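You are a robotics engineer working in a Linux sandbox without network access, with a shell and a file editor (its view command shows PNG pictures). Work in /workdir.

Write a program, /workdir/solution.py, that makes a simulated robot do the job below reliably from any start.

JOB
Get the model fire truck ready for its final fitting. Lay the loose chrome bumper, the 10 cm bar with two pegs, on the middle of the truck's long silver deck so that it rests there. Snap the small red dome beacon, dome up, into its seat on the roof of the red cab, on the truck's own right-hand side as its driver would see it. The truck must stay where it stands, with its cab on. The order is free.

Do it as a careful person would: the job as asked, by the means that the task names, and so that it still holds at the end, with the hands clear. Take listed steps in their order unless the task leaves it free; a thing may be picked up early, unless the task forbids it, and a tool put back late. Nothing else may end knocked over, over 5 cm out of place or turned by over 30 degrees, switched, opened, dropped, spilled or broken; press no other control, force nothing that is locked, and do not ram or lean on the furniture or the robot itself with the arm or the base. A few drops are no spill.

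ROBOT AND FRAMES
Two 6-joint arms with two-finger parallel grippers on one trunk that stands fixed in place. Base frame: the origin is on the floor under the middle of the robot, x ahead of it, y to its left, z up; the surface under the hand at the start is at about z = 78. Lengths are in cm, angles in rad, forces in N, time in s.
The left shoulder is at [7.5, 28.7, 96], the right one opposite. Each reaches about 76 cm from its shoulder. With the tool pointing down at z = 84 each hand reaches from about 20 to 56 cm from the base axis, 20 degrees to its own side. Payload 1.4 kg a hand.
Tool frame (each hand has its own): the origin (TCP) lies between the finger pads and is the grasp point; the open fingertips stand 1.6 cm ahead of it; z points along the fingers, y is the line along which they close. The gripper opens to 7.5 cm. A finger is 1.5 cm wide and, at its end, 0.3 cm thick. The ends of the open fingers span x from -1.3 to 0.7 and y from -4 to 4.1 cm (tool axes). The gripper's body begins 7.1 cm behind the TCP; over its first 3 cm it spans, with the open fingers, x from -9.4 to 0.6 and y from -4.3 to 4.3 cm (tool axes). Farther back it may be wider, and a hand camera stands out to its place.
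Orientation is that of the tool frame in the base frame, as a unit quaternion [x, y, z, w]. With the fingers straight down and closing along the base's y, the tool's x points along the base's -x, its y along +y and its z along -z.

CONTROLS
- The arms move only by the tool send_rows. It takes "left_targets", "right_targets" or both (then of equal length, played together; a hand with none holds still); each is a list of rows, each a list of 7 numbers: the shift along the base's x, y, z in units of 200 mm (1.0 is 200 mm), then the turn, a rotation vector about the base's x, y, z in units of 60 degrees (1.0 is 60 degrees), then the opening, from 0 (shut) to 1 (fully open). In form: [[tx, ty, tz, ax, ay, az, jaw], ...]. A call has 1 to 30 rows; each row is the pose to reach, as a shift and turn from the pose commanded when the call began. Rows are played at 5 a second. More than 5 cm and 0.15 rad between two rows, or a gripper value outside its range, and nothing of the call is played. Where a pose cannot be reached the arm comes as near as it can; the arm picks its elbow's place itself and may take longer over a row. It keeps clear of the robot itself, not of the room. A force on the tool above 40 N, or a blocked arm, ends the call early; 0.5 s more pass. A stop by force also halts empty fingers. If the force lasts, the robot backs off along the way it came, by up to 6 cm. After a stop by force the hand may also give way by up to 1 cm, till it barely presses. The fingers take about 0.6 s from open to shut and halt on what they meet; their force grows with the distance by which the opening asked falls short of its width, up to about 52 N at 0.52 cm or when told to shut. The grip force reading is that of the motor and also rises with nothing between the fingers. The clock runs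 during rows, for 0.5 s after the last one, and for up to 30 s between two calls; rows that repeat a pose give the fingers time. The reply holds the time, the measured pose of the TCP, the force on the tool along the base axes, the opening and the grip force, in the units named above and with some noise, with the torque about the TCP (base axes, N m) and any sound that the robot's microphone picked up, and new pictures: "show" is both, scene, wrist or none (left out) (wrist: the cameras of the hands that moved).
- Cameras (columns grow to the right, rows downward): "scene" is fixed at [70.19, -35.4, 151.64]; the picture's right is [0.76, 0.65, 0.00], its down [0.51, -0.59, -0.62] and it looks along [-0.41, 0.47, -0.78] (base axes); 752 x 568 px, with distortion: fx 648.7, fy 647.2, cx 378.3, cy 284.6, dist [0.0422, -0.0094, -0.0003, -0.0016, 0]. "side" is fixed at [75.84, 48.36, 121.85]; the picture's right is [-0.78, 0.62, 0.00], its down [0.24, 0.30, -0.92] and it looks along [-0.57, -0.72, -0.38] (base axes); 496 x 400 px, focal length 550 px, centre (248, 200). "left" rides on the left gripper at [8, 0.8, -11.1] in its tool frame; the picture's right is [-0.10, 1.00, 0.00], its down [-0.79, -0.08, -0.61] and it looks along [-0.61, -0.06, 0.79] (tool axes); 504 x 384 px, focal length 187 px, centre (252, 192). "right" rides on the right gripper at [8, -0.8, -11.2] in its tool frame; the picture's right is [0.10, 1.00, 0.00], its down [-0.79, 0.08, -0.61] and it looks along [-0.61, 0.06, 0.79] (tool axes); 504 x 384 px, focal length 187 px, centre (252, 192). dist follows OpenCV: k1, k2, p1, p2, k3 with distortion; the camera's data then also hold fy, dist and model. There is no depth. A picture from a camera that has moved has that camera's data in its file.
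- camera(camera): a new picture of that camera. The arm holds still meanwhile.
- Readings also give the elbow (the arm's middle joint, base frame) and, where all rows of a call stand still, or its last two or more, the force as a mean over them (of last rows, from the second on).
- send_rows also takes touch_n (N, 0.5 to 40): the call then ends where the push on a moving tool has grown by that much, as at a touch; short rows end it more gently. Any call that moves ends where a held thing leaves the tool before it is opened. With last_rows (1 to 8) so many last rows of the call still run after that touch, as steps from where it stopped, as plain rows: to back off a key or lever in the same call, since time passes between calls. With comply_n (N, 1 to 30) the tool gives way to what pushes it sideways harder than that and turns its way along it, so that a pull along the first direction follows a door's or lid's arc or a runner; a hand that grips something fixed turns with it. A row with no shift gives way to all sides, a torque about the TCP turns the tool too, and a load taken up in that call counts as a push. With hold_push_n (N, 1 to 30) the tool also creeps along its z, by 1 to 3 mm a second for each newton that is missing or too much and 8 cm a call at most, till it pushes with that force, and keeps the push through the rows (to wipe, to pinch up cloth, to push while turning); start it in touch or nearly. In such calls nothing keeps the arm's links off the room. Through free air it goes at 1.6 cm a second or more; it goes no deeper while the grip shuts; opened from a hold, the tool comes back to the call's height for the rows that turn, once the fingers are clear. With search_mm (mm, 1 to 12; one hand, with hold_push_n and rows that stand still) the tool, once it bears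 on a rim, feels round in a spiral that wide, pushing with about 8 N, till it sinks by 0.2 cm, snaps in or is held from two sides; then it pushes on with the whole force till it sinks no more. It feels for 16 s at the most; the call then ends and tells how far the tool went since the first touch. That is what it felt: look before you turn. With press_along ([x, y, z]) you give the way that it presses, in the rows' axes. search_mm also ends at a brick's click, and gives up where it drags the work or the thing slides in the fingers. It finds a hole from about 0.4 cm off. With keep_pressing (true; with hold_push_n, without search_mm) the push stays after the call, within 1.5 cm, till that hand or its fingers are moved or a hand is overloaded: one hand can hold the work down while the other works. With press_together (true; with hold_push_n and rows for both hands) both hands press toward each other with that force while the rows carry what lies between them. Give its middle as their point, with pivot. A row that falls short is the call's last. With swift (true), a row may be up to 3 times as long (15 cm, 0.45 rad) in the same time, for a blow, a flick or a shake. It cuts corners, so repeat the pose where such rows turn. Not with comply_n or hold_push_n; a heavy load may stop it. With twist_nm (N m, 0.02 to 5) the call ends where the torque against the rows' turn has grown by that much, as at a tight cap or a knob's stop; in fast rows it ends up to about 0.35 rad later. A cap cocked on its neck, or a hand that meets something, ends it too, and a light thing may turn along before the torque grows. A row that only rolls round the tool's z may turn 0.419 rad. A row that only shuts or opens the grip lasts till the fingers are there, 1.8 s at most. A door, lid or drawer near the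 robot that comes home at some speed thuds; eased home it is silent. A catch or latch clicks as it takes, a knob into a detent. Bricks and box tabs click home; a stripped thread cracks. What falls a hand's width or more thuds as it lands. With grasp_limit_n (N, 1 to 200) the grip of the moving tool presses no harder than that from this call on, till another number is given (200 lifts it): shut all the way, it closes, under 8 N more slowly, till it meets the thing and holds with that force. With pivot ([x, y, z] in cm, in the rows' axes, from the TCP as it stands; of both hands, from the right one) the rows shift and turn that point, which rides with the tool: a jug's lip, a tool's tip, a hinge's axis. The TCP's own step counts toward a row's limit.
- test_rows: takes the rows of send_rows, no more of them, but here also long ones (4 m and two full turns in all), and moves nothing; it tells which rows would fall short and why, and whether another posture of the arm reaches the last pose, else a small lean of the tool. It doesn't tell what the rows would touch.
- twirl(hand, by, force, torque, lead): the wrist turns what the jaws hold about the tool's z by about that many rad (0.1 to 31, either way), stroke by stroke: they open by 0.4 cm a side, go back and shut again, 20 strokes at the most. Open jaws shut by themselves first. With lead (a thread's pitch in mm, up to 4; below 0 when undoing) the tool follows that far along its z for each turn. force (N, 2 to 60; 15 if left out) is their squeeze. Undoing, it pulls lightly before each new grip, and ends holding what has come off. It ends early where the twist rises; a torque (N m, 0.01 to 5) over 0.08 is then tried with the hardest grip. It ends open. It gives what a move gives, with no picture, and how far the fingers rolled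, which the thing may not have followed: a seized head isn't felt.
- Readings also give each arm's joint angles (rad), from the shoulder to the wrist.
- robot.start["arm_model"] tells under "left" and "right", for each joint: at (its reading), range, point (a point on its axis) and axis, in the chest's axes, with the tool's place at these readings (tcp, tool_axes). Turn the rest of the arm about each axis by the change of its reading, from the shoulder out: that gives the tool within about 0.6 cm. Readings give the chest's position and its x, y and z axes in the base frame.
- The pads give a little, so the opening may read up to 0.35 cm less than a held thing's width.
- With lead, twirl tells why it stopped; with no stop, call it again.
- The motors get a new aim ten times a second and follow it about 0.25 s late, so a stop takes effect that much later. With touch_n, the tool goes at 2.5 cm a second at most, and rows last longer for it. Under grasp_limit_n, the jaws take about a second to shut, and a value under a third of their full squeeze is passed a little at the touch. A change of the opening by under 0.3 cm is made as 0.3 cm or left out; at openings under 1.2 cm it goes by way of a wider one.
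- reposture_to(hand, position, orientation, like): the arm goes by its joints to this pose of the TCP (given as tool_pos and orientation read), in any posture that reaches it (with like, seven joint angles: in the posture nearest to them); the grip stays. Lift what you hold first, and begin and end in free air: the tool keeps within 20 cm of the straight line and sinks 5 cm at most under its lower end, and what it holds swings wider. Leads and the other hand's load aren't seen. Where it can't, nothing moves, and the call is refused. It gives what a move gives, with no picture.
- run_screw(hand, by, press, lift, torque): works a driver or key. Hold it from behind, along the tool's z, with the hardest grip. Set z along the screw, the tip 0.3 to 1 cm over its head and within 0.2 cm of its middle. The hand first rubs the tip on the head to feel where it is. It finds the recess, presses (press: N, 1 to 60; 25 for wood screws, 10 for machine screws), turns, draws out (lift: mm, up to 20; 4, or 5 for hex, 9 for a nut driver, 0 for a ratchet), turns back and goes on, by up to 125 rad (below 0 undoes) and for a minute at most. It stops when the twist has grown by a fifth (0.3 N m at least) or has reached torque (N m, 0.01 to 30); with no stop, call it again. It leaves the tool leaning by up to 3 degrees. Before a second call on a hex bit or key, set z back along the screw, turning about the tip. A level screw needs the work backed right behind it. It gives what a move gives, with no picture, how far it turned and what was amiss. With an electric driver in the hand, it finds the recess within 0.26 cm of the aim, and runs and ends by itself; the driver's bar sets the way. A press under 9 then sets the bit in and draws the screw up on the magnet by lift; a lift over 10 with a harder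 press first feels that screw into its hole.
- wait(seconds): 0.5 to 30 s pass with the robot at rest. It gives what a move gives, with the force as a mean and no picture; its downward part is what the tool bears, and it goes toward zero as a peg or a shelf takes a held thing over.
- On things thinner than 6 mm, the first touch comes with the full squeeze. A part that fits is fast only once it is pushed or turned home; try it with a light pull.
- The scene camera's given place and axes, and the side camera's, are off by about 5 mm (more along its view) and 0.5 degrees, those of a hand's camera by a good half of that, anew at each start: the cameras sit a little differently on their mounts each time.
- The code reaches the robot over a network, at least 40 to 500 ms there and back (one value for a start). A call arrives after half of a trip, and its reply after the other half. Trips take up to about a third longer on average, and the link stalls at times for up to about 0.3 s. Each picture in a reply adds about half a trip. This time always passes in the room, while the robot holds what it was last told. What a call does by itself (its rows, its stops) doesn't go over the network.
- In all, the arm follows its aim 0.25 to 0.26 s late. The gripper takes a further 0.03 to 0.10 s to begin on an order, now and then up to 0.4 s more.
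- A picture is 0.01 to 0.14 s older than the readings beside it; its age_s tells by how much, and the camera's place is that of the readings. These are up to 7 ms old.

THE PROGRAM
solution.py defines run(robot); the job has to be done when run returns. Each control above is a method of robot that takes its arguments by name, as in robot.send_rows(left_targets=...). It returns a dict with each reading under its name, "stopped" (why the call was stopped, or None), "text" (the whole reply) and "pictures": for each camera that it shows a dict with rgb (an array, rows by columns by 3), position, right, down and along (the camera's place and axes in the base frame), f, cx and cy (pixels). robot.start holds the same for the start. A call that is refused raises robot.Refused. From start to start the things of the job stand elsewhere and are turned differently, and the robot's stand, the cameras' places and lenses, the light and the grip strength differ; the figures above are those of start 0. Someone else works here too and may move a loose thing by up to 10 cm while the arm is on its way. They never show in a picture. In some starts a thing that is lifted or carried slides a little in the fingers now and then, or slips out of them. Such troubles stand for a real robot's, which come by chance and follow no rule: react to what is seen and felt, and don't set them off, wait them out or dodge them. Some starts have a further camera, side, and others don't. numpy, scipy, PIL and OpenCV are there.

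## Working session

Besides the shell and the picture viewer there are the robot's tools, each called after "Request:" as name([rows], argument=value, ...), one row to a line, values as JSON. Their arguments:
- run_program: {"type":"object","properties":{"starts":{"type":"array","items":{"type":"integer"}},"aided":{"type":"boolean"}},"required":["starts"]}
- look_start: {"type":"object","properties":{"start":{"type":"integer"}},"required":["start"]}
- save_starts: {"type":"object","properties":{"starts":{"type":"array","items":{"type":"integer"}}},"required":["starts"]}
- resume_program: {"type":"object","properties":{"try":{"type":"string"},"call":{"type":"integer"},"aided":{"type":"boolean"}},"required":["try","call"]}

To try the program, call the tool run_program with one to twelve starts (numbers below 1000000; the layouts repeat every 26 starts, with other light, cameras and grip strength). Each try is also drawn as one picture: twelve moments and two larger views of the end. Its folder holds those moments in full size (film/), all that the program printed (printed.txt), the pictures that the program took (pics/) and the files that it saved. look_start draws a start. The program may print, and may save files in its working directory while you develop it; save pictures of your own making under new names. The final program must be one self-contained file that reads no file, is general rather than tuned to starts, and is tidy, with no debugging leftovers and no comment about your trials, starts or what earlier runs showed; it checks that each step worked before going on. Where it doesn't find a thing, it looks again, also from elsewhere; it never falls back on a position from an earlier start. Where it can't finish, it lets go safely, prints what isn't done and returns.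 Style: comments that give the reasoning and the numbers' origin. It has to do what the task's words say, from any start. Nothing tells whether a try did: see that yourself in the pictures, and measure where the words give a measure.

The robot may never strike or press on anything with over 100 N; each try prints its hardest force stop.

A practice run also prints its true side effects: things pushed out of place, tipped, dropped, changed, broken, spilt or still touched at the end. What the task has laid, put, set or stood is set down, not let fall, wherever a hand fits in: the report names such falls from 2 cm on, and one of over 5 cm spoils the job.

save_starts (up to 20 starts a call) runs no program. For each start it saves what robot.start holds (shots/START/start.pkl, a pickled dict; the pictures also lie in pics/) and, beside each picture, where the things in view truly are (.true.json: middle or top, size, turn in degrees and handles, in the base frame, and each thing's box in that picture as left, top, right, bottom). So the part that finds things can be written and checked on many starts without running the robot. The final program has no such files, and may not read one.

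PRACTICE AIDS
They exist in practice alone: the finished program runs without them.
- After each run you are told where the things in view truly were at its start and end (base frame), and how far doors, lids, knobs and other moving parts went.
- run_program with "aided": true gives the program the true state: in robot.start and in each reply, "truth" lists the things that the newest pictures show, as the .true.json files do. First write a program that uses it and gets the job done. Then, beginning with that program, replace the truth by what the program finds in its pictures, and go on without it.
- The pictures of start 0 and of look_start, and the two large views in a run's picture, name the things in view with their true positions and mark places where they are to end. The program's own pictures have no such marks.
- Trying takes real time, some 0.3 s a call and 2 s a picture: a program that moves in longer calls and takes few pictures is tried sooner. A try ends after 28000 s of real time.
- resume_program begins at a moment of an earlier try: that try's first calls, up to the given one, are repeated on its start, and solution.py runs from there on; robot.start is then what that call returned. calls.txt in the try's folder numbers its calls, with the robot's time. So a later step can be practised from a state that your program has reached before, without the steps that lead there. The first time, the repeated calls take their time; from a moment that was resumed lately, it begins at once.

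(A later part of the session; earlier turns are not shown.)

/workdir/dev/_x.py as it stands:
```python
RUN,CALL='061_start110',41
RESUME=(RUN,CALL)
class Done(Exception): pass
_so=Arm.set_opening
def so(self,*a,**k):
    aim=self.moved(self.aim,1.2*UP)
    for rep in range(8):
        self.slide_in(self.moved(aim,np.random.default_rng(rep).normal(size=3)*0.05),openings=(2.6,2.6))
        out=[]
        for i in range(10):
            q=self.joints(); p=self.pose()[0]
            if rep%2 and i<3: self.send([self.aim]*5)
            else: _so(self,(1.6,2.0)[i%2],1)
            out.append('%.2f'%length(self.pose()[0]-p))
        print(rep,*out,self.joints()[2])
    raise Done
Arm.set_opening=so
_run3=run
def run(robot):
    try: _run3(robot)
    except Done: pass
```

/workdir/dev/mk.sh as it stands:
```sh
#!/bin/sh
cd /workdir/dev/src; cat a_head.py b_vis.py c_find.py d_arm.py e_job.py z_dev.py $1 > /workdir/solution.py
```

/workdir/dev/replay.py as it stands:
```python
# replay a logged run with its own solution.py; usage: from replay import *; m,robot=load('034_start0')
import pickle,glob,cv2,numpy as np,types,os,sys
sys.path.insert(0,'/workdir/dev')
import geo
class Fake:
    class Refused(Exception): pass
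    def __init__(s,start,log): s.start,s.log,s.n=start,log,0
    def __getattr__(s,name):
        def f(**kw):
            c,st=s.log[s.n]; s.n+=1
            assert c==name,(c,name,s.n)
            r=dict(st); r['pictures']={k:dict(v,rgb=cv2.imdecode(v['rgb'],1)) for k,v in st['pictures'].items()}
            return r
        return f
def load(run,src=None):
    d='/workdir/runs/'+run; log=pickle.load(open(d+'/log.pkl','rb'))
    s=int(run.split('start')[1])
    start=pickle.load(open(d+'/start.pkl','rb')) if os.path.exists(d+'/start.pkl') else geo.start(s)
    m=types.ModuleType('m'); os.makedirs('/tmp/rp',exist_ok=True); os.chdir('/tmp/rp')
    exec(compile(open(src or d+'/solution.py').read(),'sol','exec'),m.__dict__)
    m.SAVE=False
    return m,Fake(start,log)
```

```bash
cd /workdir/dev; cat src/e_job.py | tail -n +291; cat src/z_dev.py
```

```text
            hand.rise(3)
            hand.look()
            note("lifted bumper", hand.read("gripper_width"))
        if not hand.holds():
            raise Trouble("the bumper is not in the fingers")
        return hand

    def lay_bumper(self):
        hand = next((hand for hand in self.hands if hand.holds()), None) or self.take_bumper()
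        R = hand.load.axes
        goal = DECK_MIDDLE + [0.3, 0, 1.2] - R @ hand.load.middle  # a little away from the step
        aim = hand.reach(goal, R)
        hand.travel(hand.moved(aim, 1.5 * UP))
        note("carried", hand.read("gripper_width"))
        aim, _ = home_in(hand, aim, lambda: goal - hand.pose()[0], lambda e: length(e) < 0.3, 4)
        # The fingertips stood on the table with it, so they meet the deck together.
        hand.press(feel(hand, aim, DECK_Z), 0)
        hand.look()
        note("down bumper", hand.read("gripper_width"))
        let_go(hand)
        view = hand.look()
        note("final", self.sight_bumper(view, DECK_MIDDLE, 6, 0.4))

    # -------- the beacon

    def seek_beacon(self):
        for view in self.views():
            found = find_beacons(view, TABLE_MIDDLE, 34)
            note("seek beacon", found[:2])
            if found and found[0][0] > 0.13:
                return found[0][1]
        raise Trouble("the beacon is not to be seen")

    @staticmethod
    def dome_grip_x(pitch):
        """A leaning pad reaches lowest at one corner, so the dome is taken nearer to that."""
        return np.clip(0.15 + pitch / 70, -0.2, 0.45)

    @staticmethod
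    def plan_seat(hand, pitch):
        """Best is the view from the front left, with the roof and the deck beside the fingers."""
        for yaw in sorted(range(-120, 121, 10), key=lambda yaw: abs(yaw + 29)):
            R = attitude(yaw, pitch)
            q = hand.solve(over(SEAT, R, 0.2, 0, 1), R, 0.1)
            if q is not None and q[2] > 0.8:
                return R
        return None

    def plan_beacon(self, hand, dome):
        """The most upright way to take the beacon that also reaches the seat: (cost, yaw, pitch). The
        pads must stand plumb, since the dome lines up with them, and the less the hand turns
        afterwards the better."""
        pitches = [pitch for pitch in range(-15, 46, 3) if self.plan_seat(hand, pitch) is not None]
        return cheapest(
            [(abs(pitch - 6) + abs(yaw + 30) / 8, yaw, pitch) for pitch in pitches for yaw in range(-180, 180, 5)],
            lambda yaw, pitch: standing_cost(hand, dome - DOME_Z * UP, attitude(yaw, pitch), self.dome_grip_x(pitch), DOME_STRADDLE, 0.95))

    def hold_truck(self, hand):
        """The seat lies ahead of the front axle, and the push that snaps the beacon in would about
        tip the truck. A few newtons on the deck prevent that, and keep it from rolling."""
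        self.lookout(hand, HOLD_DOWN)
        yaw = hand.bearing(HOLD_DOWN)
        plan = cheapest([(pitch, pitch) for pitch in range(0, 31, 5)], lambda pitch: standing_cost(
            hand, HOLD_DOWN + 2 * UP, attitude(yaw, pitch), TIP_MIDDLE, 1.5, 1.1))
        if plan is None:
            raise Trouble("the deck is out of reach")
        R = attitude(yaw, plan[1])
        aim = hand.reach(over(HOLD_DOWN, R, TIP_MIDDLE, 1.5, 1.5), R)
        hand.travel(hand.moved(aim, 1.5 * UP), 1.5)
        hand.slide_in(aim)
        feel(hand, aim, DECK_Z)

    def take_beacon(self, hand, dome):
        found = find_beacons(self.lookout(hand, dome), dome, 12)
        if found and found[0][0] > 0.13:
            dome = found[0][1]
        for _ in range(4):  # till it is found where it was expected
            plan = self.plan_beacon(hand, dome)
            note("plan", hand.side, plan, dome)
            if plan is None:
                raise Trouble("the beacon is out of reach")
            R, grip_x = attitude(*plan[1:]), self.dome_grip_x(plan[2])
            hand.travel(hand.moved(hand.reach(over(dome - DOME_Z * UP, R, grip_x, 0, DOME_STRADDLE), R), HOVER * UP), DOME_STRADDLE)
            found = find_beacons(hand.look(), dome, 12)
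            note("hover", found[:2], hand)
            if not found or found[0][0] < 0.2:
                raise Trouble("the beacon is not where it was")
            was, dome = dome, found[0][1]
            if length(dome - was) < 1.5:
                break

        def error(height):
            nonlocal dome
            hand.look()
            hand.sight_fingers(afresh=False)
            view = hand.placed()
            pixel = measure_dome(view, dome, 1.0)
            if pixel is None:
                raise Trouble("the beacon is not where it was")
            dome = view.on_level(pixel, TABLE + DOME_Z)
            p, now = hand.pose()
            return over(dome - DOME_Z * UP, now, grip_x, height, DOME_WIDTH) - p

        aim = hand.moved(hand.joints(), error(2.0))
        aim, _ = home_in(hand, aim, lambda: error(2.0), lambda e: length(e[:2]) < 0.25 and abs(e[2]) < 0.4, 6)
        aim = hand.moved(feel(hand, aim, TABLE), (DOME_GRIP_Z - TOUCH_GAP) * UP)
        aim, _ = home_in(hand, aim, lambda: error(DOME_GRIP_Z), lambda e: length(e) < 0.25, 6)
        aim, there = home_in(hand, aim, lambda: error(DOME_GRIP_Z), lambda e: (
            abs(e @ R[:, 1]) < 0.04 and abs(e[2]) < 0.07 and length(e[:2]) < 0.15), 30, (2.6, 1.6))
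        if not there:
            raise Trouble("the fingers won't centre on the beacon")
        p, now = hand.pose()
        held = now.T @ (dome - p) * [1, 0, 1]
        note("before close", hand, held)
        hand.set_opening(0, 1)
        hand.look()
        note("closed", hand, hand.read("gripper_width"), hand.pose()[0] - p)
        if hand.holds():
            hand.load = Load(held, [], self.plan_seat(hand, plan[2]), aim)
            hand.rise(3)
            self.sight_load(hand)
            note("lifted", hand, hand.read("gripper_width"), hand.load.middle)
        if not hand.holds():
            raise Trouble("the beacon is not in the fingers")

    @staticmethod
    def sight_load(hand):
        """See where the dome sits between the pads, taking its height there as known."""
        hand.look()
        pixel = measure_dome(hand.own, hand.load.middle, 0.6)
        if pixel is None or not hand.holds():
            raise Trouble("the beacon is not in the fingers")
        up, ray = hand.load.axes[2], hand.own.ray(pixel)
        hand.load = hand.load._replace(middle=hand.own.place + ray * ((hand.load.middle - hand.own.place) @ up) / (ray @ up))

    def find_hole(self, hand, aim, dome_error):
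        """Tap round the seat, starting from aim, and yield the aim and the hand's lean whenever the
        peg sinks in.

        The hole leaves about 0.5 mm of play and has no lead-in, and sliding the peg only drags the
        loose cab along. Each tap lands a millimetre off by chance; the camera tells where, and the
        next one goes where the hole is likeliest after all those misses."""
        grid = level_grid(np.zeros(3), 0.8, 0.02)
        ray = (SEAT - hand.placed().place) * [1, 1, 0]
        along = ray / length(ray)
        untried, levels, wanted = np.ones(grid.shape[:2]), [0.0], np.zeros(3)
        for count, lean in enumerate(LEANS[:1] * 3 + LEANS[:6] + LEANS[:14] * 5):
            leaning = hand.rocked(aim, lean, hand.load.middle)
            hand.slide_in(leaning, 1.5)
            hand.press(leaning, 4)
            at = -dome_error()
            level = at @ SEAT_SLOPE
            note("tap", count, at, level, np.degrees(lean[:2]).round(), hand, hand.read("gripper_width"))
            if self.link.snapped or level < np.median(levels) - 0.09:  # the peg is 0.2 cm long
                yield leaning, lean
            levels.append(level)
            # Straight up before anything else: the peg may have caught in the hole's mouth.
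            hand.send(hand.between([hand.aim, leaning, hand.moved(leaning, 1.3 * UP)]))
            untried *= 1 - 0.3 * np.exp(-0.5 * (length((grid - at)[..., :2]) / 0.04) ** 2)
            # The camera is least sure along its view, which drops 1 in 1.6; the taps' level shows that error.
            beyond = np.clip(-1.6 * np.median(levels), -0.6, 0.6)
            off = grid - beyond * along
            far = np.hypot(off @ along / (0.09 + 0.2 * abs(beyond)), off @ np.cross(UP, along) / 0.05)
            odds = untried * (np.exp(-0.5 * far ** 2) + 0.05 * np.exp(-0.5 * (far / 2.5) ** 2))
            likeliest = grid.reshape(-1, 3)[cv2.GaussianBlur(odds, (0, 0), 2.5).argmax()]
            miss = (wanted - at) * [1, 1, 0]
            aim = hand.moved(aim, likeliest - wanted + miss * (0.7 if length(miss) > 0.25 else 0.4))
            wanted = likeliest

    def snap_in(self, hand, aim, present):
        """With the peg in the hole, push, and rock from the present lean till the beacon is
        upright enough to take."""
        peg = hand.load.middle - DOME_Z * hand.load.axes[2]
        for lean in sorted(LEANS, key=lambda lean: length(lean - present)):
            leaning = hand.rocked(aim, lean - present, peg)
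            if not self.link.snapped:
                hand.press(leaning, 9)
                hand.look()
                note("rock", np.degrees(lean[:2]).round(), hand, self.link.snapped)
            if self.link.snapped:
                # A strained grip can lever it out again unless the push lasts till the fingers are off.
                hand.set_opening(2.0)
                hand.look()
                note("opened", hand, self.link.snapped)
                if self.link.snapped:
                    hand.load = None
                    hand.press(leaning, 0)
                    return True
                hand.set_opening(0)
        return False

    def seat_beacon(self):
        if self.link.snapped:
            return
        hand = self.left
        dome = None if hand.holds() else self.seek_beacon()
        self.hold_truck(self.right)
        if dome is not None:
            self.take_beacon(hand, dome)
        R, target = hand.load.axes, SEAT + DOME_Z * UP
        hand.travel(hand.moved(hand.reach(target - R @ hand.load.middle, R), 2.5 * UP))
        hand.look()
        note("over seat", hand.sight_truck(afresh=False) is not None, hand, hand.read("gripper_width"), measure_dome(hand.own, hand.load.middle, 0.6), hand.own.project(hand.load.middle))

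        def error(height=0.0):
            hand.look()
            if not hand.holds():
                raise Trouble("the beacon is not in the fingers")
            if hand.sight_truck(afresh=False) is None:
                raise Trouble("the roof can't be made out")
            p, now = hand.pose()
            return target + height * UP - (p + now @ hand.load.middle)

        aim, _ = home_in(hand, hand.reach(target + 0.6 * UP - R @ hand.load.middle, R), lambda: error(0.6),
                         lambda e: length(e[:2]) < 0.15 and abs(e[2]) < 0.15, 8)
        if not any(self.snap_in(hand, *sunk) for sunk in self.find_hole(hand, hand.moved(aim, -0.85 * UP), error)):
            raise Trouble("the beacon doesn't snap in")
        hand.rise(3)
        hand.look()
        note("released", hand, self.link.snapped)
        if not self.link.snapped:
            raise Trouble("the beacon came out again")


def run(robot):
    job = Job(robot)
    job.survey()
    for step, what in ((job.seat_beacon, "the beacon is not in its seat"), (job.lay_bumper, "the bumper is not on the deck")):
        if not job.persist(step, 5):
            print("Not done:", what)
            job.persist(job.put_back, 2)
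    job.persist(job.withdraw, 2)


# ---- dev wrapper
import sys, pickle, time
sys.path.insert(0,'/workdir/dev')
import geo
np.set_printoptions(precision=2,suppress=True,linewidth=200,legacy='1.25')
_LOG=[]; _S={}
_call=Link.call
def _dev_call(self,control,**kw):
    r=_call(self,control,**kw); _S['link']=self
    pics={k:dict(v,rgb=cv2.imencode('.png',v['rgb'])[1]) for k,v in r.get('pictures',{}).items()} if SAVE else {}
    _LOG.append((control,dict({k:v for k,v in self.state.items() if k!='arm_model'},pictures=pics)))
    for t in r.get('truth',None) or []: _S[t['name']]=dict(t,n=len(_LOG))
    for l in r['text'].split('\n'):
        if l.startswith('heard') or (l and not l.startswith(('left','right','chest','time_s','picture','stops so')) and control=='send_rows'): print('   #%d'%len(_LOG),l[:150])
    return r
Link.call=_dev_call
SAVE=True
def _truth(name):
    t,c=_S.get(name),_S.get('truck cab')
    if not t or not c: return ''
    return '%s%s t%d y%d%s'%(name.split()[-1][:2],np.array(t['centre'])-[*c['centre'][:2],0],t['tilt'],t['yaw'],'' if t['n']==len(_LOG) else '(old)')
def note(*w):
    def f(x):
        if isinstance(x,Hand): return '<%s dp%s dR%s %s>'%(x.side[0],x.offset,np.degrees(Rotation.from_matrix(x.twist).as_rotvec()).round(1),_truth('roof beacon'))
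        if isinstance(x,(float,np.floating)): return '%.2f'%x
        if isinstance(x,(tuple,list)): return '('+' '.join(f(y) for y in x)+')'
        return str(x)
    with open('notes.txt','a') as o: print('#%d'%len(_LOG),*map(f,w),_truth('chrome bumper') if 'bumper' in str(w[0]) or w[0] in('final',) else '',file=o)
_run=run
def run(robot):
    t=time.process_time()
    pickle.dump(robot.start,open('start.pkl','wb'))
    try: _run(robot)
    finally:
        pickle.dump(_LOG,open('log.pkl','wb')); note('cpu',time.process_time()-t)
RESUME=None
_run2=run
def run(robot):
    if RESUME:
        import replay
        d='/workdir/runs/'+RESUME[0]
        fake=replay.Fake(pickle.load(open(d+'/start.pkl','rb')),pickle.load(open(d+'/log.pkl','rb'))); real=robot
        class Both:
            start=fake.start; Refused=real.Refused
            def __getattr__(s,name): return getattr(fake if fake.n<RESUME[1] else real,name)
        robot=Both()
    _run2(robot)
```

```bash
cd /workdir/dev; cat src/b_vis.py src/c_find.py
```

```text
# ---------------------------------------------------------------- pictures

class View:
    """A picture, freed of distortion, with its camera's place and axes in some frame."""

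    def __init__(self, picture):
        self.focal = np.array([picture["f"], picture.get("fy", picture["f"])])
        self.centre = np.array([picture["cx"], picture["cy"]]) - 0.5  # in pixel indices
        rgb = picture["rgb"]
        if "dist" in picture:
            lens = np.diag([*self.focal, 1.0])
            lens[:2, 2] = self.centre
            rgb = cv2.undistort(rgb, lens, np.array(picture["dist"], float))
        self.place = np.array(picture["position"], float)
        self.axes = square(np.transpose([picture["right"], picture["down"], picture["along"]]))
        self.red, self.green, self.blue = cv2.split(cv2.GaussianBlur(rgb.astype(np.float32), (0, 0), 0.6))
        # Independent of the brightness: about 0.1 on wood and 0.6 on red paint.
        self.redness = (self.red - self.green) / (self.red + self.green + self.blue + 30)
        self.clear = np.ones(rgb.shape[:2], np.float32)  # 0 where the own gripper is in the way

    def carried(self, axes, shift):
        """The same picture with the camera turned about the origin, then shifted."""
        other = copy.copy(self)
        other.place, other.axes = axes @ self.place + shift, axes @ self.axes
        return other

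    def inside(self, axes, origin):
        """The same picture in the frame that has these axes and this origin."""
        return self.carried(axes.T, -axes.T @ origin)

    def project(self, points):
        seen = (points - self.place) @ self.axes
        return seen[..., :2] / np.maximum(seen[..., 2:], 0.01) * self.focal + self.centre

    def ray(self, pixel):
        return self.axes @ np.r_[(pixel - self.centre) / self.focal, 1.0]

    def on_level(self, pixel, z):
        ray = self.ray(pixel)
        return self.place + ray * (z - self.place[2]) / ray[2]

    def read(self, image, pixels, quality=cv2.INTER_LINEAR):
        """The image's values at a two-dimensional array of pixels; 0 outside the picture."""
        return cv2.remap(image, np.clip(pixels, -9, 9999).astype(np.float32), None, quality)

    def sees(self, pixels):
        return self.read(self.clear, pixels) > 0.99

    def behind_truck(self, points, margin):
        """Which points the truck, grown by the margin, hides or contains."""
        hidden = np.zeros(points.shape[:-1], bool)
        for low, high in TRUCK_BOXES:
            ends = [(side - self.place) / (points - self.place + 1e-9) for side in (low - margin, high + margin)]
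            enter, leave = np.minimum(*ends).max(-1), np.maximum(*ends).min(-1)
            hidden |= (enter < leave) & (enter < 1) & (leave > 0)
        return hidden


def level_grid(centre, half, step, yaw=0.0):
    """Points on a level square; the first index runs along its x, the second along its y."""
    ticks = np.arange(-round(half / step), round(half / step) + 1) * step
    x, y = np.meshgrid(ticks, ticks, indexing="ij")
    return np.stack([x, y, np.zeros_like(x)], -1) @ turn(UP * yaw).T + centre


def box_mean(image, step, x, y):
    """For each cell of a level grid, the mean over the box that spans x and y (cm) from it."""
    reach = int(np.ceil(np.abs([*x, *y]).max() / step))
    cells = np.arange(-reach, reach + 1) * step
    across, along = (np.clip(np.minimum(cells - low, high - cells) / step + 0.5, 0, 1) for low, high in (x, y))
    return cv2.sepFilter2D(image, -1, along / along.sum(), across / across.sum(), borderType=cv2.BORDER_CONSTANT)


def outline(view, corners, spacing):
    """Points along a chain of corners, and the normals of their picture. They point outward
    where the chain runs clockwise in the picture."""
    run = np.r_[0, np.cumsum(length(np.diff(corners, axis=0)))]
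    stations = np.arange(spacing / 2, run[-1], spacing)
    points, ahead = (np.column_stack([np.interp(s, run, c) for c in corners.T]) for s in (stations, stations + 0.01))
    step = view.project(ahead) - view.project(points)
    return points, np.column_stack([step[:, 1], -step[:, 0]]) / (length(step)[:, None] + 1e-9)


def find_edges(view, image, points, normals, reach):
    """Where, within reach (px) along each normal, the image falls most steeply.
    Gives the pixels, which of them could be seen and which of them are real edges."""
    pixels = view.project(points)
    offsets = np.arange(-reach - 1, reach + 1.1, 0.5)
    lines = pixels[:, None] + offsets[None, :, None] * normals[:, None]
    values = view.read(image, lines, cv2.INTER_CUBIC)
    fall, offsets = values[:, :-2] - values[:, 2:], offsets[1:-1]
    best = 1 + np.argmax((fall * np.exp(-0.5 * (offsets / reach) ** 2))[:, 1:-1], axis=1)
    before, peak, after = (fall[np.arange(len(best)), best + k] for k in (-1, 0, 1))
    between = np.clip(0.5 * (before - after) / np.minimum(before - 2 * peak + after, -1e-3), -1, 1)
    seen = view.sees(lines).all(axis=1)
    # 8 grey levels a pixel stand well above the cameras' grain.
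    return pixels + (offsets[best] + 0.5 * between)[:, None] * normals, seen, seen & (peak > 8)


def nudged(view, pivot, by):
    """The view with its camera shifted by by[:3] and turned about the pivot by by[3:]."""
    axes = turn(by[3:])
    return view.carried(axes, pivot - axes @ pivot + by[:3])


def fit_edges(view, outlines, pivot, slack, reaches, guess=np.zeros(6)):
    """Move the camera till the model's outlines lie on the picture's edges.

    outlines(view) lists (image, points, normals), each image being high inside. slack is how far
    the camera may be off: three shifts (cm) and three turns about the pivot (rad); guess is in
    units of it. Gives the moved view and, for each outline, how many of its points could be seen
    and how many of them fit within a pixel."""
    by = guess.copy()
    for reach in reaches:
        now = nudged(view, pivot, by * slack)
        parts = [(points, normals, *find_edges(now, image, points, normals, reach))
                 for image, points, normals in outlines(now)]
        points, normals, edges, _, real = map(np.concatenate, zip(*parts))

        def misses(by):
            return ((nudged(view, pivot, by * slack).project(points[real]) - edges[real]) * normals[real]).sum(axis=1)

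        slopes = np.column_stack([(misses(by + 0.01 * unit) - misses(by)) / 0.01 for unit in np.eye(6)])
        for _ in range(3):
            miss = misses(by)
            weighted = slopes.T / (1 + (miss / (0.3 * reach)) ** 2)  # stray edges count little
            by -= np.linalg.solve(weighted @ slopes + np.eye(6), weighted @ miss + by)
    now = nudged(view, pivot, by * slack)
    return now, [(seen.sum(), (real & (np.abs(((now.project(points) - edges) * normals).sum(axis=1)) < 1)).sum())
                 for points, normals, edges, seen, real in parts]


# ---------------------------------------------------------------- the truck

def roof_points():
    """First the arch at the cab's open back, from left to right, then the rings' round fronts."""
    arch = sorted((side * half, ROOF_REAR, z) for z, half, _, _ in ROOF_RINGS for side in (-1, 1))
    fronts = [(half * np.cos(angle), start + (front - start) * np.sin(angle), z)
              for z, half, start, front in ROOF_RINGS for angle in np.linspace(0, np.pi, 25)]
    return np.array(arch + fronts)


ROOF = roof_points()


def truck_outlines(view):
    """The red roof's silhouette and the silver deck's rim, which stands out in the blue channel."""
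    hull = cv2.convexHull(view.project(ROOF).astype(np.float32), returnPoints=False)[:, 0]
    chain = []
    for here, there in zip(hull, np.roll(hull, -1)):  # across the back, follow the arch
        chain += range(here, there, np.sign(there - here)) if max(here, there) < 2 * len(ROOF_RINGS) else [here]
    roof = outline(view, ROOF[chain + chain[:1]], 0.25)

    def edge(side, start, end):
        """Of the plate's upper and lower edge, the outer one as the camera sees it."""
        z = DECK_Z - DECK_PLATE * (side * view.place[0] > DECK_HALF)
        return [side * DECK_HALF, start, z], [side * DECK_HALF, end, z]

    rim = outline(view, np.array([*edge(1, DECK_FRONT, DECK_REAR), *edge(-1, DECK_REAR, LEDGE_REAR)]), 0.6)
    ledge = outline(view, np.array([[LEDGE_X, LEDGE_REAR, LEDGE_Z], [LEDGE_X, DECK_FRONT, LEDGE_Z]]), 0.6)
    return [(view.red - view.green, *roof), (view.blue, *map(np.vstack, zip(rim, ledge)))]


def find_truck(view):
    """Search a view in the base frame for a silver oblong with a red roof ahead of it.
    Gives the score (1 for a perfect match), the frame's origin and its yaw."""
    step, centre = 0.5, np.array([45.0, 0, 0])  # the middle of the arms' working range
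    red = np.clip((view.redness - 0.25) / 0.2, 0, 1)
    # Silver is colourless and among the brightest things in the blue channel.
    silver = np.clip(1.5 * view.blue / np.percentile(view.blue, 90) - 0.5, 0, 1)
    silver *= np.clip((view.blue / (view.red + 1) - 0.55) / 0.15, 0, 1)

    def best_at(yaw):
        grid = level_grid(centre, 60, step, yaw)
        roof = view.read(red, view.project(grid + UP * ROOF_RINGS[1][0]))
        deck = view.read(silver, view.project(grid + UP * DECK_Z))
        along = (DECK_REAR, DECK_FRONT)
        beside = np.maximum(*(box_mean(deck, step, x, along) for x in ((-7, -5.3), (5.3, 7))))
        behind = box_mean(deck, step, (-4.5, 4.5), (DECK_REAR - 3, DECK_REAR - 1))
        body = box_mean(deck, step, (-4.5, 4.5), along) - 0.7 * beside - 0.1 * behind
        cab = box_mean(roof, step, (-3.5, 3.5), (-4.2, 3.4)) - 0.3 * box_mean(roof, step, (-3.5, 3.5), (-7, -4.8))
        score = np.sqrt(np.maximum(body, 0) * np.maximum(cab, 0))
        cell = np.unravel_index(score.argmax(), score.shape)
        return score[cell], grid[cell], yaw

    rough = max(map(best_at, np.radians(np.arange(-180, 180, 6))), key=lambda found: found[0])
    return max(map(best_at, rough[2] + np.radians(np.arange(-4, 4.1, 1))), key=lambda found: found[0])


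def align_with_truck(view, pivot, slack):
    """The view with its camera's true pose in the truck's frame, or None if the truck won't fit.

    A narrowing random search first finds a pose where the outlines part what is red or silver
    from what is not; that brings the edges within reach of the fine fit."""
    (_, *roof), (_, *deck) = truck_outlines(view)
    # The cowl and the pillars are red too, but thin: opening the image leaves the roof alone.
    broad = cv2.morphologyEx(view.redness, cv2.MORPH_OPEN, cv2.getStructuringElement(cv2.MORPH_ELLIPSE, (9, 9)))
    parts = ((broad / 0.3, *roof), (np.log(view.blue + 20) / 0.5, *deck))
    chance, best = np.random.default_rng(0), np.zeros((30, 6))
    for spread, gap in ((1.0, 6), (0.5, 5), (0.25, 4), (0.12, 3), (0.06, 2.5)):
        tries = np.vstack([best, np.repeat(best, 40, axis=0) + spread * chance.standard_normal((1200, 6))])
        shifts, turns = (tries * slack)[:, None, :3], turn((tries * slack)[:, 3:])
        score = -0.5 * (tries ** 2).sum(axis=1)
        for image, points, normals in parts:
            image = cv2.GaussianBlur(image, (0, 0), gap / 2)
            pixels = view.project((points[::2] - pivot - shifts) @ turns + pivot)
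            inner, outer = pixels - gap * normals[::2], pixels + gap * normals[::2]
            contrast = np.clip(view.read(image, inner) - view.read(image, outer), -1, 1)
            score += (contrast * view.sees(inner) * view.sees(outer)).sum(axis=1)
        best = tries[np.argsort(-score)[:30]]
    fitted, counts = fit_edges(view, truck_outlines, pivot, slack, (3, 3, 2, 2, 2, 2), best[0])
    (roof_seen, roof_fits), (deck_seen, deck_fits) = counts
    # A true pose explains nearly all of the roof's outline, a false one about a third by chance.
    return fitted if roof_fits >= 0.55 * roof_seen and roof_fits + deck_fits >= 0.5 * max(roof_seen + deck_seen, 100) else None


def finger_outlines(view, width):
    """Both fingers' outlines in the tool's frame; they are darker than what lies behind."""
    finger = FINGER + [0, width / 2, 0]
    dark = -np.maximum(np.maximum(view.red, view.green), view.blue)
    return [(dark, *outline(view, chain, 0.2)) for chain in (finger, finger[::-1] * [1, -1, 1])]


def mask_gripper(view, width):
    """Mark the fingers and the body behind them in a view that is in the tool's frame."""
    view.clear = view.clear.copy()
    finger = np.vstack([FINGER, [[0.7, 3.2, -5.5], [-6.5, 0, -5.5]]]) + [0, width / 2, 0]
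    body = np.array(list(itertools.product((-9.4, 0.6), (-5.5, 5.5), (-6.5, -10.0))))
    for part in (finger, finger * [1, -1, 1], body):
        hull = cv2.convexHull(view.project(part).round().astype(np.int32))
        cv2.fillConvexPoly(view.clear, hull, 0)
    view.clear = cv2.erode(view.clear, np.ones((3, 3)))


# ---------------------------------------------------------------- the loose parts

def find_bumper(view, centre, half, level):
    """Search a square of a level surface for the cream strip: an even, bright oblong that is
    darker all round and has chrome at both ends. Gives the score, the place and the yaw."""
    step = 0.2
    # Chrome gleams white; the strip has only about 0.6 as much blue as red.
    light = np.log(view.red + view.green + 40) - 4 * np.clip(view.blue / (view.red + 10) - 0.8, 0, 0.2)
    x, y = STRIP_HALF
    middle = np.r_[centre[:2], level + BAR_HEIGHT]

    def best_at(yaw, middle, half):
        grid = level_grid(middle, half + 5, step, yaw)
        pixels = view.project(grid)
        image = view.read(light, pixels)
        body = (0.1 - x, x - 0.1), (0.1 - y, y - 0.1)
        strip = box_mean(image, step, *body)
        uneven = np.sqrt(np.maximum(box_mean(image ** 2, step, *body) - strip ** 2, 0))
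        rises = np.array([strip - box_mean(image, step, *box) for box in (
            ((x + 0.1, x + 0.5), (-y, y)), ((-x - 0.5, -x - 0.1), (-y, y)),
            ((-x, x), (y + 0.1, y + 1.5)), ((-x, x), (-y - 1.5, -y - 0.1)))]).clip(max=0.8)
        score = 0.5 * rises.mean(axis=0) + rises.min(axis=0) - uneven
        whole = box_mean(view.sees(pixels).astype(np.float32), step, (-1, 1), (-y - 1, y + 1)) > 0.97
        score[~whole | (length(grid - middle) > half)] = -1
        if level == TABLE:
            cells = score > 0
            score[cells] = np.where(view.behind_truck(grid[cells], 0.3), -1, score[cells])
        cell = np.unravel_index(score.argmax(), score.shape)
        return score[cell], grid[cell], yaw

    _, middle, yaw = max((best_at(yaw, middle, half) for yaw in np.radians(np.arange(0, 180, 9))), key=lambda f: f[0])
    score, middle, yaw = max((best_at(yaw + by, middle, 1) for by in np.radians(np.arange(-6, 7, 2))), key=lambda f: f[0])
    return score, middle - UP * BAR_HEIGHT, yaw


def measure_bumper(view, place, yaw, slack):
    """From close by: the strip's edges give the bumper's place, which may be off by slack (cm, along
    x, y and z), and the pegs tell its two long sides apart. Gives place and yaw, or None."""
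    own = view.inside(turn(UP * yaw), place)
    middle = own.project(np.array([[(0, y, BAR_HEIGHT) for y in np.linspace(-2, 2, 15)]]))
    light = view.red + view.green
    # The chrome round the strip is darker or, where it gleams, bluer.
    tint = np.median(view.read(view.blue / (view.red + 1), middle))
    cream = light - 4 * np.maximum(view.blue - (tint + 0.03) * view.red, 0)
    corners = np.column_stack([STRIP_HALF * [[1, 1], [1, -1], [-1, -1], [-1, 1], [1, 1]], np.full(5, BAR_HEIGHT)])
    fitted, [(seen, fits)] = fit_edges(own, lambda v: [(cream, *outline(v, corners, 0.1))],
                                       np.zeros(3), np.r_[slack, 0.02, 0.02, 0.05], (5, 4, 3, 2, 2))
    if fits < 0.7 * max(seen, 90):
        return None
    axes = view.axes @ fitted.axes.T
    place, yaw = view.place - axes @ fitted.place, np.arctan2(axes[1, 0], axes[0, 0])

    def pegs(side):
        lines = np.array([[(side * x, y + aside, PEG_Z) for x in np.linspace(1.3, PEG_END - 0.2, 12) for y in (-PEG_Y, PEG_Y)]
                          for aside in (-0.4, 0, 0.4)])
        pixels = fitted.project(lines)
        left, peg, right = view.read(light, pixels)
        return (np.minimum(np.abs(peg - left), np.abs(peg - right)) * view.sees(pixels).all(axis=0)).mean()

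    return place, yaw + (np.pi if pegs(-1) > pegs(1) else 0)


def find_beacons(view, centre, half):
    """Red spots of the dome's size that stand alone on the table within half of centre:
    a list of (score, place of the dome), the likeliest first."""
    step = 0.1
    grid = level_grid(np.r_[centre[:2], TABLE + DOME_Z], half + 1.5, step)
    pixels = view.project(grid)
    image = view.read(view.redness, pixels)
    spot = cv2.GaussianBlur(image, (0, 0), 0.18 / step)
    ring = cv2.circle(np.zeros((27, 27), np.uint8), (13, 13), 13, 1)  # 1.3 cm round the middle
    score = spot - cv2.dilate(spot, ring)
    score[~view.sees(pixels) | (length((grid - centre)[..., :2]) > half)] = 0
    peaks = (score > 0.06) & (score == cv2.dilate(score, np.ones((15, 15))))
    peaks[peaks] = ~view.behind_truck(grid[peaks], 0.6)
    return sorted(zip(score[peaks], grid[peaks]), key=lambda found: -found[0])


def measure_dome(view, place, reach):
    """The middle pixel of the red spot within reach (cm) of place, or None if it is no dome."""
    zoom, scale = 4, view.focal[0] / ((place - view.place) @ view.axes[:, 2])  # px per cm there
    half = int((reach + DOME_WIDTH) * scale * zoom)
    pixels = view.project(place) + np.moveaxis(np.mgrid[-half:half + 1, -half:half + 1][::-1], 0, -1) / zoom
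    redness = view.read(view.redness, pixels, cv2.INTER_CUBIC)
    ground, paint = np.percentile(redness, (40, 99))
    red = redness > max((ground + paint) / 2, ground + 0.08)
    spots = []
    for contour in cv2.findContours(red.astype(np.uint8), cv2.RETR_EXTERNAL, cv2.CHAIN_APPROX_NONE)[0]:
        moments = cv2.moments(cv2.convexHull(contour))  # the hull fills in the highlights
        width = 2 * np.sqrt(moments["m00"] / np.pi) / (scale * zoom)
        if 0.6 * DOME_WIDTH < width < 1.6 * DOME_WIDTH:
            spots.append(np.array([moments["m10"], moments["m01"]]) / moments["m00"] - half)
    nearest = min(spots, key=length, default=None)
    return None if nearest is None else view.project(place) + nearest / zoom
```

```bash
cd /workdir/dev; for f in y4.py y5.py y6.py y7.py; do echo "== $f"; cat $f | head -60; done; cat rep2.sh; ls ../runs | tail -30
```

```text
== y4.py
RESUME=('061_start110',41) if 0 else None
import replay
def run(robot):
    st=pickle.load(open('/workdir/runs/061_start110/start.pkl','rb'))
    def row(j,n=1,dz=0,**k):
        t=S['time_s']; p=np.array(S['left_tool_pos'])
        r=robot.send_rows(left_targets=[[0,0,dz*(i+1)/n/20,0,0,0,j/7.5] for i in range(n)],**k); S.update(r)
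        return '%.1fs w%.2f d%s'%(r['time_s']-t,r['left_gripper_width'],np.array(r['left_tool_pos'])-p)
    def wait():
        p=np.array(S['left_tool_pos']); r=robot.wait(seconds=0.5); S.update(r); return '%.1f:w%.2f d%.2f'%(r['time_s'],r['left_gripper_width'],length(np.array(r['left_tool_pos'])-p))
    S=dict(robot.start)
    row(1.6,4,3)
    for lim in (1,2,4):
        for w in (7.5,3.0):
            row(w,grasp_limit_n=200)
            print(lim,w,row(0,grasp_limit_n=lim),S['time_s'],[wait() for _ in range(3)], row(0,grasp_limit_n=200))
    for k in range(4):
        print([row(1.6),row(1.6),row(0),row(0)])
== y5.py
RESUME=(RUN,CALL)
class Done(Exception): pass
_so=Arm.set_opening
def so(self,*a,**k):
    aim=self.moved(self.aim,1.2*UP)
    for rep in range(8):
        self.slide_in(self.moved(aim,np.random.default_rng(rep).normal(size=3)*0.05),openings=(2.6,2.6))
        out=[]
        for i in range(10):
            q=self.joints(); p=self.pose()[0]
            if rep%2 and i<3: self.send([self.aim]*5)
            else: _so(self,(1.6,2.0)[i%2],1)
            out.append('%.2f'%length(self.pose()[0]-p))
        print(rep,*out,self.joints()[2])
    raise Done
Arm.set_opening=so
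_run3=run
def run(robot):
    try: _run3(robot)
    except Done: pass
== y6.py
class Done(Exception): pass
_hi=home_in
def home_in(hand,aim,measure,tolerance,tries,openings=None):
    if openings is None: return _hi(hand,aim,measure,tolerance,tries)
    last=0
    for dz in (0,-.1,-.2,0,.1,.2,.3,0,.1):
        aim=hand.moved(aim,(dz-last)*UP); last=dz
        aim,ok=_hi(hand,aim,lambda:measure()+dz*UP,tolerance,tries,openings)
        p=hand.pose()[0]; z=p[2]+lowest_tip(hand.pose()[1],DOME_WIDTH)-TABLE; t0=_truth('roof beacon')
        hand.set_opening(0,1,grasp_limit_n=3); w=hand.read('gripper_width'); f=hand.read('grasp_force'); hand.look(); t1=_truth('roof beacon'); d=hand.pose()[0]-p
        if dz==.1 and last==.1 and _S.get('k',0)==1:
            hand.set_opening(0,1,grasp_limit_n=200); hand.look()
            note('EXP full',z,w,hand.read('gripper_width'),d,hand.pose()[0]-p,t0,t1,_truth('roof beacon')); break
        if dz==.1: _S['k']=1
        hand.set_opening(1.6,1); hand.look()
        note('EXP',z,w,f,d,t0,t1,_truth('roof beacon'))
    raise Done
_run3=run
def run(robot):
    try: _run3(robot)
    except Done: pass
Job.hold_truck=lambda *a:None
== y7.py
class Done(Exception): pass
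_hi=home_in
def home_in(hand,aim,measure,tolerance,tries,openings=None):
    if openings is None: return _hi(hand,aim,measure,tolerance,tries)
    aim=hand.moved(aim,1.3*UP); rng=np.random.default_rng(0); L=hand.link
    def est():
        L.call('wait',seconds=0.5); q=hand.joints(); J=hand.forward(q,True)[2]
        tau=J[:3].T@hand.read('wrist_force')/100+J[3:].T@hand.read('moment')/20
        return q-tau/STIFFNESS,hand.pose()[0]
    Z=[0]*6; o=1.6/7.5
    modes={'plain':lambda:L.call('send_rows',left_targets=[Z+[0]]),
     'same':lambda:L.call('send_rows',left_targets=[Z+[o]]),
     'tiny':lambda:L.call('send_rows',left_targets=[[0,0,1e-4,0,0,0,0]]),
     'second':lambda:L.call('send_rows',left_targets=[Z+[o],Z+[0]]),
     'touch':lambda:L.call('send_rows',left_targets=[Z+[0]],touch_n=40),
     'comply':lambda:L.call('send_rows',left_targets=[Z+[0]],comply_n=30),
     'swift':lambda:L.call('send_rows',left_targets=[Z+[0]],swift=True),
     'twist':lambda:L.call('send_rows',left_targets=[Z+[0]],twist_nm=5)}
    res={k:[] for k in modes}
    for rep in range(8):
        for k,f in modes.items():
            hand.slide_in(hand.moved(aim,rng.normal(size=3)*0.05),openings=(2.6,1.6))
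            a,p=est(); f(); b,p2=est()
            res[k].append('%d/%.2f'%((b-a)[2]*1e3,(p2-p)[2]))
    for k in modes: note('EXP',k,*res[k])
    raise Done
_run3=run
def run(robot):
    try: _run3(robot)
    except Done: pass
Job.hold_truck=lambda *a:None
SAVE=False
#!/bin/sh
# one compact line per stage
for d in /workdir/runs/$1_*; do f=$d/notes.txt; echo "== $(basename $d) homing $(grep -c home_in $f) taps $(grep -c ' tap ' $f) rocks $(grep -c ' rock ' $f) | $(grep 'plan left' $f | head -1 | sed 's/.*left//; s/ \[.*//') $(grep 'closed <' $f | sed 's/.*\] t/t/; s/ y.*> / w/; s/ \[.*//' | tr '\n' ' ') | $(grep -E 'plan (right|left) \([0-9.]* \(' $f | tail -1 | sed 's/.*plan//') $(grep 'closed bumper' $f | sed 's/.*closed bumper/w/; s/\[.*\] t/t/' | tr '\n' ' ') | $(grep -E 'final' $f | tail -1| sed 's/.* bu/bu/')"; grep -E "TROUBLE" $f | sed 's/<[lr] dp[^R]*dR\[[^]]*\]//; s/  */ /g' | cut -c1-190; done
060_start17
060_start3
060_start7
061_start104
061_start105
061_start106
061_start108
061_start109
061_start110
061_start112
061_start113
061_start114
061_start115
062_start110
063_start110
064_start106
064_start108
064_start110
064_start114
064_start116
064_start117
064_start118
064_start119
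064_start120
064_start121
065_start106
065_start110
065_start120
065_start121
066_start110
```

```bash
cd /workdir/dev; cat j4.py; python3 j4.py 060 061 064 2>&1 | tail -30; cat j2.py; python3 j2.py 060 061 064 2>&1 | tail -30; cat replay.py; cat rs.sh
```

```text
import glob,re,sys,numpy as np,pickle
np.set_printoptions(precision=2,suppress=True,linewidth=200)
def arr(s): return np.array([float(x) for x in s.split()])
for run in sys.argv[1:]:
  for d in sorted(glob.glob('/workdir/runs/%s_*'%run)):
    T=open(d+'/notes.txt').read()
    taps=re.findall(r'tap (\d+) \[([^]]*)\] (\S+) \[([^]]*)\].*be\[([^]]*)\] t(\d+)',T)[:16]
    if len(taps)<6: continue
    L=np.array([arr(t[3]) for t in taps]); t=np.array([float(t[5]) for t in taps])
    g=np.moveaxis(np.mgrid[-25:25:.5,-25:25:.5],0,-1).reshape(-1,2)
    c=((np.linalg.norm(g[:,None]+L,axis=-1)-t)**2).mean(1); b=g[c.argmin()]
    al=np.array([np.cos(np.radians(-29)),np.sin(np.radians(-29))]); ac=np.array([-al[1],al[0]])
    print(d[-12:],'forward tilt %.0f side %.0f rms %.1f'%(b@ac,b@al,c.min()**.5),re.search(r'closed <.*be(.*)',T).group(1))
print([t for t in pickle.load(open(d+'/log.pkl','rb'))[20][1]['truth'] if 'beacon' in t['name']])
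061_start106 forward tilt -6 side -5 rms 1.1 [12.  -2.5 78.7] t13 y-95> 0.76 [ 0.09 -0.02 -0.24] 
061_start108 forward tilt -1 side 1 rms 0.6 [12.2 -2.9 78.8] t2 y-90> 0.6 [0.25 0.01 0.3 ] 
061_start110 forward tilt -13 side -1 rms 0.7 [12.1 -2.9 78.7] t11 y-73> 0.63 [0.04 0.01 0.04] 
061_start112 forward tilt -8 side -1 rms 0.5 [12.  -2.7 78.6] t7 y-91> 0.65 [ 0.   -0.03  0.01] 
061_start114 forward tilt -4 side -0 rms 0.4 [12.1 -2.8 78.7] t3 y-91> 0.59 [0.13 0.01 0.17] 
064_start110 forward tilt 17 side -6 rms 0.6 [12.2 -3.2 78.6] t20 y-101> 0.58 [ 0.09 -0.05  0.17] 
064_start116 forward tilt -4 side 1 rms 0.6 [12.  -2.6 78.6] t2 y-90> 0.6 [0.02 0.03 0.  ] 
064_start117 forward tilt -6 side 0 rms 0.6 [12.  -2.8 78.6] t5 y-91> 0.6 [-0.    0.01  0.  ] 
064_start121 forward tilt -6 side 2 rms 0.7 [12.1 -3.2 78.6] t10 y-67> 0.62 [-0.01  0.01  0.01] 
[{'name': 'roof beacon', 'centre': [62.0, 12.0, 78.6], 'size': [0.9, 0.9, 1.2], 'yaw': -90.0, 'tilt': 0, 'foot_top_z': [78.0, 79.2]}]
import glob,re,sys,numpy as np
np.set_printoptions(precision=2,suppress=True,linewidth=200)
def arr(s): return np.array([float(x) for x in s.split()])
for run in sys.argv[1:]:
  for d in sorted(glob.glob('/workdir/runs/%s_*'%run)):
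    T=open(d+'/notes.txt').read()
    taps=re.findall(r'tap (\d+) \[([^]]*)\] (\S+) \[([^]]*)\].*be\[([^]]*)\] t(\d+)',T)
    if not taps: continue
    at=np.array([arr(t[1]) for t in taps]); lev=np.array([float(t[2]) for t in taps]); be=np.array([arr(t[4]) for t in taps])
    pitch=float(re.search(r'plan left \(\S+ \S+ (\S+)\)',T).group(1))
    home=re.findall(r'released.*be\[([^]]*)\]',T)
    al=np.array([np.cos(np.radians(-29)),np.sin(np.radians(-29))]); ac=np.array([-al[1],al[0]])
    e=(at[:,:2]-(be[:,:2]-[2.57,0.43])).mean(0)
    on=be[:,2]>87.85
    ml=np.median(lev[on]) if on.any() else np.nan
    v=np.radians(pitch+31); k=np.sin(v)/(-np.cos(v)+0.24*al[0]*np.sin(v))
    print(d[-12:],'n',len(taps),'pitch',pitch,'lev %.2f pred %.2f'%(ml,ml*k),'bias along %.2f across %.2f'%(e@al,e@ac),'last along %.2f across %.2f'%(at[-1,:2]@al,at[-1,:2]@ac),'t',taps[-1][5],home)
/060_start12 n 1 pitch 27.0 lev nan pred nan bias along -0.17 across 0.02 last along -0.13 across 0.01 t 1 [' 2.6  0.4 87.7']
/060_start17 n 2 pitch 33.0 lev 0.08 pred -0.29 bias along -0.07 across 0.01 last along -0.07 across 0.02 t 2 [' 2.5  0.5 87.7']
s/060_start3 n 4 pitch 18.0 lev 0.12 pred -0.18 bias along -0.08 across 0.11 last along -0.09 across 0.11 t 2 [' 2.6  0.4 87.7']
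s/060_start7 n 2 pitch 24.0 lev 0.07 pred -0.14 bias along -0.01 across 0.11 last along -0.04 across 0.13 t 1 [' 2.6  0.4 87.7']
061_start104 n 3 pitch 21.0 lev 0.00 pred -0.00 bias along -0.02 across 0.06 last along -0.02 across 0.08 t 2 [' 2.6  0.5 87.7']
061_start105 n 4 pitch 27.0 lev 0.10 pred -0.24 bias along -0.09 across 0.06 last along -0.10 across 0.03 t 2 [' 2.6  0.5 87.7']
061_start106 n 213 pitch 15.0 lev -0.29 pred 0.38 bias along 0.49 across 0.03 last along 0.24 across -0.14 t 5 []
061_start108 n 25 pitch 27.0 lev 0.08 pred -0.18 bias along -0.14 across 0.15 last along -0.16 across 0.12 t 4 [' 2.6  0.5 87.7']
061_start109 n 4 pitch 12.0 lev 0.09 pred -0.10 bias along -0.11 across 0.05 last along -0.13 across 0.02 t 4 [' 2.6  0.4 87.7']
061_start110 n 161 pitch 27.0 lev -0.05 pred 0.12 bias along 0.15 across 0.10 last along 0.13 across 0.08 t 7 [' 2.6  0.4 87.7']
061_start112 n 6 pitch 24.0 lev 0.10 pred -0.19 bias along -0.06 across 0.07 last along -0.10 across 0.10 t 5 [' 2.6  0.5 87.7']
061_start113 n 2 pitch 9.0 lev 0.03 pred -0.03 bias along 0.14 across 0.04 last along 0.13 across -0.02 t 1 [' 2.6  0.4 87.7']
061_start114 n 19 pitch 30.0 lev 0.06 pred -0.17 bias along -0.19 across 0.02 last along -0.03 across -0.03 t 4 [' 2.6  0.4 87.7']
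061_start115 n 3 pitch 9.0 lev 0.09 pred -0.09 bias along -0.07 across 0.07 last along 0.00 across -0.01 t 0 [' 2.6  0.3 87.7']
064_start106 n 2 pitch 15.0 lev 0.03 pred -0.04 bias along 0.04 across 0.05 last along 0.08 across 0.04 t 1 [' 2.6  0.4 87.7']
064_start108 n 1 pitch 27.0 lev nan pred nan bias along 0.18 across -0.04 last along 0.22 across -0.05 t 1 [' 2.6  0.4 87.7']
064_start110 n 237 pitch 27.0 lev 0.12 pred -0.29 bias along 0.05 across 0.07 last along -0.19 across 0.14 t 39 []
064_start114 n 4 pitch 30.0 lev -0.02 pred 0.06 bias along -0.17 across -0.01 last along -0.05 across -0.06 t 0 [' 2.6  0.4 87.7']
064_start116 n 16 pitch 30.0 lev 0.02 pred -0.06 bias along -0.02 across -0.05 last along -0.19 across -0.05 t 11 [' 2.6  0.4 87.7']
064_start117 n 57 pitch 18.0 lev -0.04 pred 0.06 bias along -0.01 across -0.04 last along 0.05 across -0.07 t 3 [' 2.6  0.4 87.7']
064_start118 n 1 pitch 27.0 lev nan pred nan bias along -0.04 across -0.06 last along 0.00 across -0.07 t 2 [' 2.6  0.4 87.7']
064_start119 n 1 pitch 27.0 lev nan pred nan bias along 0.02 across -0.04 last along 0.07 across -0.06 t 1 [' 2.6  0.5 87.7']
064_start121 n 26 pitch 33.0 lev -0.09 pred 0.32 bias along 0.04 across -0.11 last along 0.06 across -0.09 t 3 [' 2.6  0.4 87.7']
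# replay a logged run with its own solution.py; usage: from replay import *; m,robot=load('034_start0')
import pickle,glob,cv2,numpy as np,types,os,sys
sys.path.insert(0,'/workdir/dev')
import geo
class Fake:
    class Refused(Exception): pass
    def __init__(s,start,log): s.start,s.log,s.n=start,log,0
    def __getattr__(s,name):
        def f(**kw):
            c,st=s.log[s.n]; s.n+=1
            assert c==name,(c,name,s.n)
            r=dict(st); r['pictures']={k:dict(v,rgb=cv2.imdecode(v['rgb'],1)) for k,v in st['pictures'].items()}
            return r
        return f
def load(run,src=None):
    d='/workdir/runs/'+run; log=pickle.load(open(d+'/log.pkl','rb'))
    s=int(run.split('start')[1])
    start=pickle.load(open(d+'/start.pkl','rb')) if os.path.exists(d+'/start.pkl') else geo.start(s)
    m=types.ModuleType('m'); os.makedirs('/tmp/rp',exist_ok=True); os.chdir('/tmp/rp')
    exec(compile(open(src or d+'/solution.py').read(),'sol','exec'),m.__dict__)
    m.SAVE=False
    return m,Fake(start,log)
#!/bin/sh
# rs.sh extra.py RUN CALL
cd /workdir/dev; (echo "RUN,CALL='$2',$3"; cat $1) > /workdir/dev/_x.py; ./mk.sh ../_x.py
```

```bash
cd /workdir/dev; cat sh2.py; sed -n 1,40p ../runs/064_start110/notes.txt | cut -c1-200
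```

```text
# usage: sh2.py run:n ...  (zoom at the tips)
import sys,pickle,cv2,numpy as np,glob
ims=[];C={}
for a in sys.argv[1:]:
    r,n=a.split(':'); r=r.replace('_','_start')
    if r not in C: C[r]=pickle.load(open('/workdir/runs/'+r+'/log.pkl','rb'))
    p=list(C[r][int(n)-1][1]['pictures'].values())[0]; im=cv2.imdecode(p['rgb'],1)[150:190,232:272]
    im=cv2.resize(im,(240,240),interpolation=cv2.INTER_CUBIC); ims.append(cv2.putText(im,a,(3,15),0,.5,(255,255,0)))
while len(ims)%3 and len(ims)>3: ims.append(ims[0]*0)
cv2.imwrite('/workdir/dev/m.png',np.vstack([np.hstack(ims[i:i+3]) for i in range(0,len(ims),3)])[...,::-1])
#3 truck [44.92 10.01  0.  ] 0.21 
#4 seek beacon ((0.29 [12.1 -2.7 78.8])) 
#6 lookout <r dp[0.07 0.31 0.16] dR[ 1.5 -0.5 -3.4] be[12.  -2.8 78.6] t0 y-90> True 
#9 touch <r dp[0.07 0.31 0.16] dR[ 1.5 -0.5 -3.4] be[12.  -2.8 78.6] t0 y-90> 0.90 0.04 
#11 lookout <l dp[-0.43  1.42 -0.2 ] dR[3.1 2.4 2.4] be[12.  -2.8 78.6] t0 y-90> True 
#11 plan left (24.12 -55 27) [12.4 -2.9 78.8] 
#13 hover ((0.36 [12.5 -3.  78.8])) <l dp[-0.43  1.42 -0.2 ] dR[3.1 2.4 2.4] be[12.  -2.8 78.6] t0 y-90> 
#16   home_in [ 0.13 -0.28 -0.21] 
#18   home_in [-0.07 -0.1   0.05] 
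#19 touch <l dp[-0.43  1.42 -0.2 ] dR[3.1 2.4 2.4] be[12.  -2.8 78.6] t0 y-90> 0.90 0.62 
#21   home_in [-0.62  0.7  -0.26] 
#23   home_in [-0.    0.44 -0.06] 
#25   home_in [0.12 0.23 0.27] 
#27   home_in [ 0.08 -0.    0.23] 
#29   home_in [ 0.11 -0.06  0.22] 
#31   home_in [-0.02  0.   -0.3 ] 
#33   home_in [-0.01 -0.2   0.2 ] 
#35   home_in [-0.19  0.01 -0.09] 
#37   home_in [-0.04 -0.13  0.06] 
#39   home_in [-0.07 -0.05 -0.07] 
#41   home_in [-0.04  0.07 -0.17] 
#43   home_in [ 0.08 -0.01  0.07] 
#45   home_in [-0.09  0.15 -0.33] 
#47   home_in [-0.08 -0.08  0.02] 
#49   home_in [ 0.07 -0.01  0.06] 
#51   home_in [ 0.13 -0.07  0.29] 
#53   home_in [0.1  0.   0.08] 
#55   home_in [-0.3   0.22 -0.64] 
#57   home_in [ 0.25 -0.03  0.4 ] 
#59   home_in [0.02 0.03 0.38] 
#61   home_in [0.04 0.05 0.24] 
#63   home_in [ 0.29 -0.05  0.33] 
#65   home_in [ 0.16 -0.16  0.18] 
#67   home_in [-0.14  0.05 -0.16] 
#69   home_in [-0.03 -0.    0.02] 
#69 before close <l dp[-0.43  1.42 -0.82] dR[3.1 2.4 2.4] be[12.  -2.9 78.6] t0 y-90> [ 0.39 -0.    1.45] 
#71 closed <l dp[-0.43  1.42 -0.82] dR[3.1 2.4 2.4] be[12.2 -3.2 78.6] t20 y-101> 0.58 [ 0.09 -0.05  0.17] 
#73 lifted <l dp[-0.43  1.42 -0.82] dR[3.1 2.4 2.4] be[12.3 -3.2 81.3] t20 y-100> 0.58 [0.29 0.   1.51] 
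#75 over seat True <l dp[-0.13  1.21 -0.96] dR[3.1 2.4 2.4] be[ 2.7 -0.1 90.7] t18 y-76> 0.58 [251.41 172.22] [251.9  173.17] 
#77   home_in [ 0.26 -0.04  0.36] 
```

```bash
cd /workdir/dev; cat sh.py | head -20; python3 sh.py 064_start110 13 18 21 69
```

```text
# usage: sh.py run n[:crop] ...   crop: f(ull) z(oom at tips) m(edium)
import sys,pickle,cv2,numpy as np,glob
run=glob.glob('/workdir/runs/'+sys.argv[1]+'*')[0]; L=pickle.load(open(run+'/log.pkl','rb')); ims=[]
for a in sys.argv[2:]:
    n,k=(a.split(':')+['f'])[:2]; p=list(L[int(n)-1][1]['pictures'].values())[0]; im=cv2.imdecode(p['rgb'],1)
    if k=='z': im=im[140:200,215:295]
    if k=='m': im=im[95:230,165:345]
    im=cv2.resize(im,(400,300),interpolation=cv2.INTER_CUBIC if k!='f' else cv2.INTER_AREA); ims.append(cv2.putText(im,n,(3,15),0,.5,(255,255,0)))
while len(ims)%3 and len(ims)>3: ims.append(ims[0]*0)
cv2.imwrite('/workdir/dev/m.png',np.vstack([np.hstack(ims[i:i+3]) for i in range(0,len(ims),3)])[...,::-1])
```

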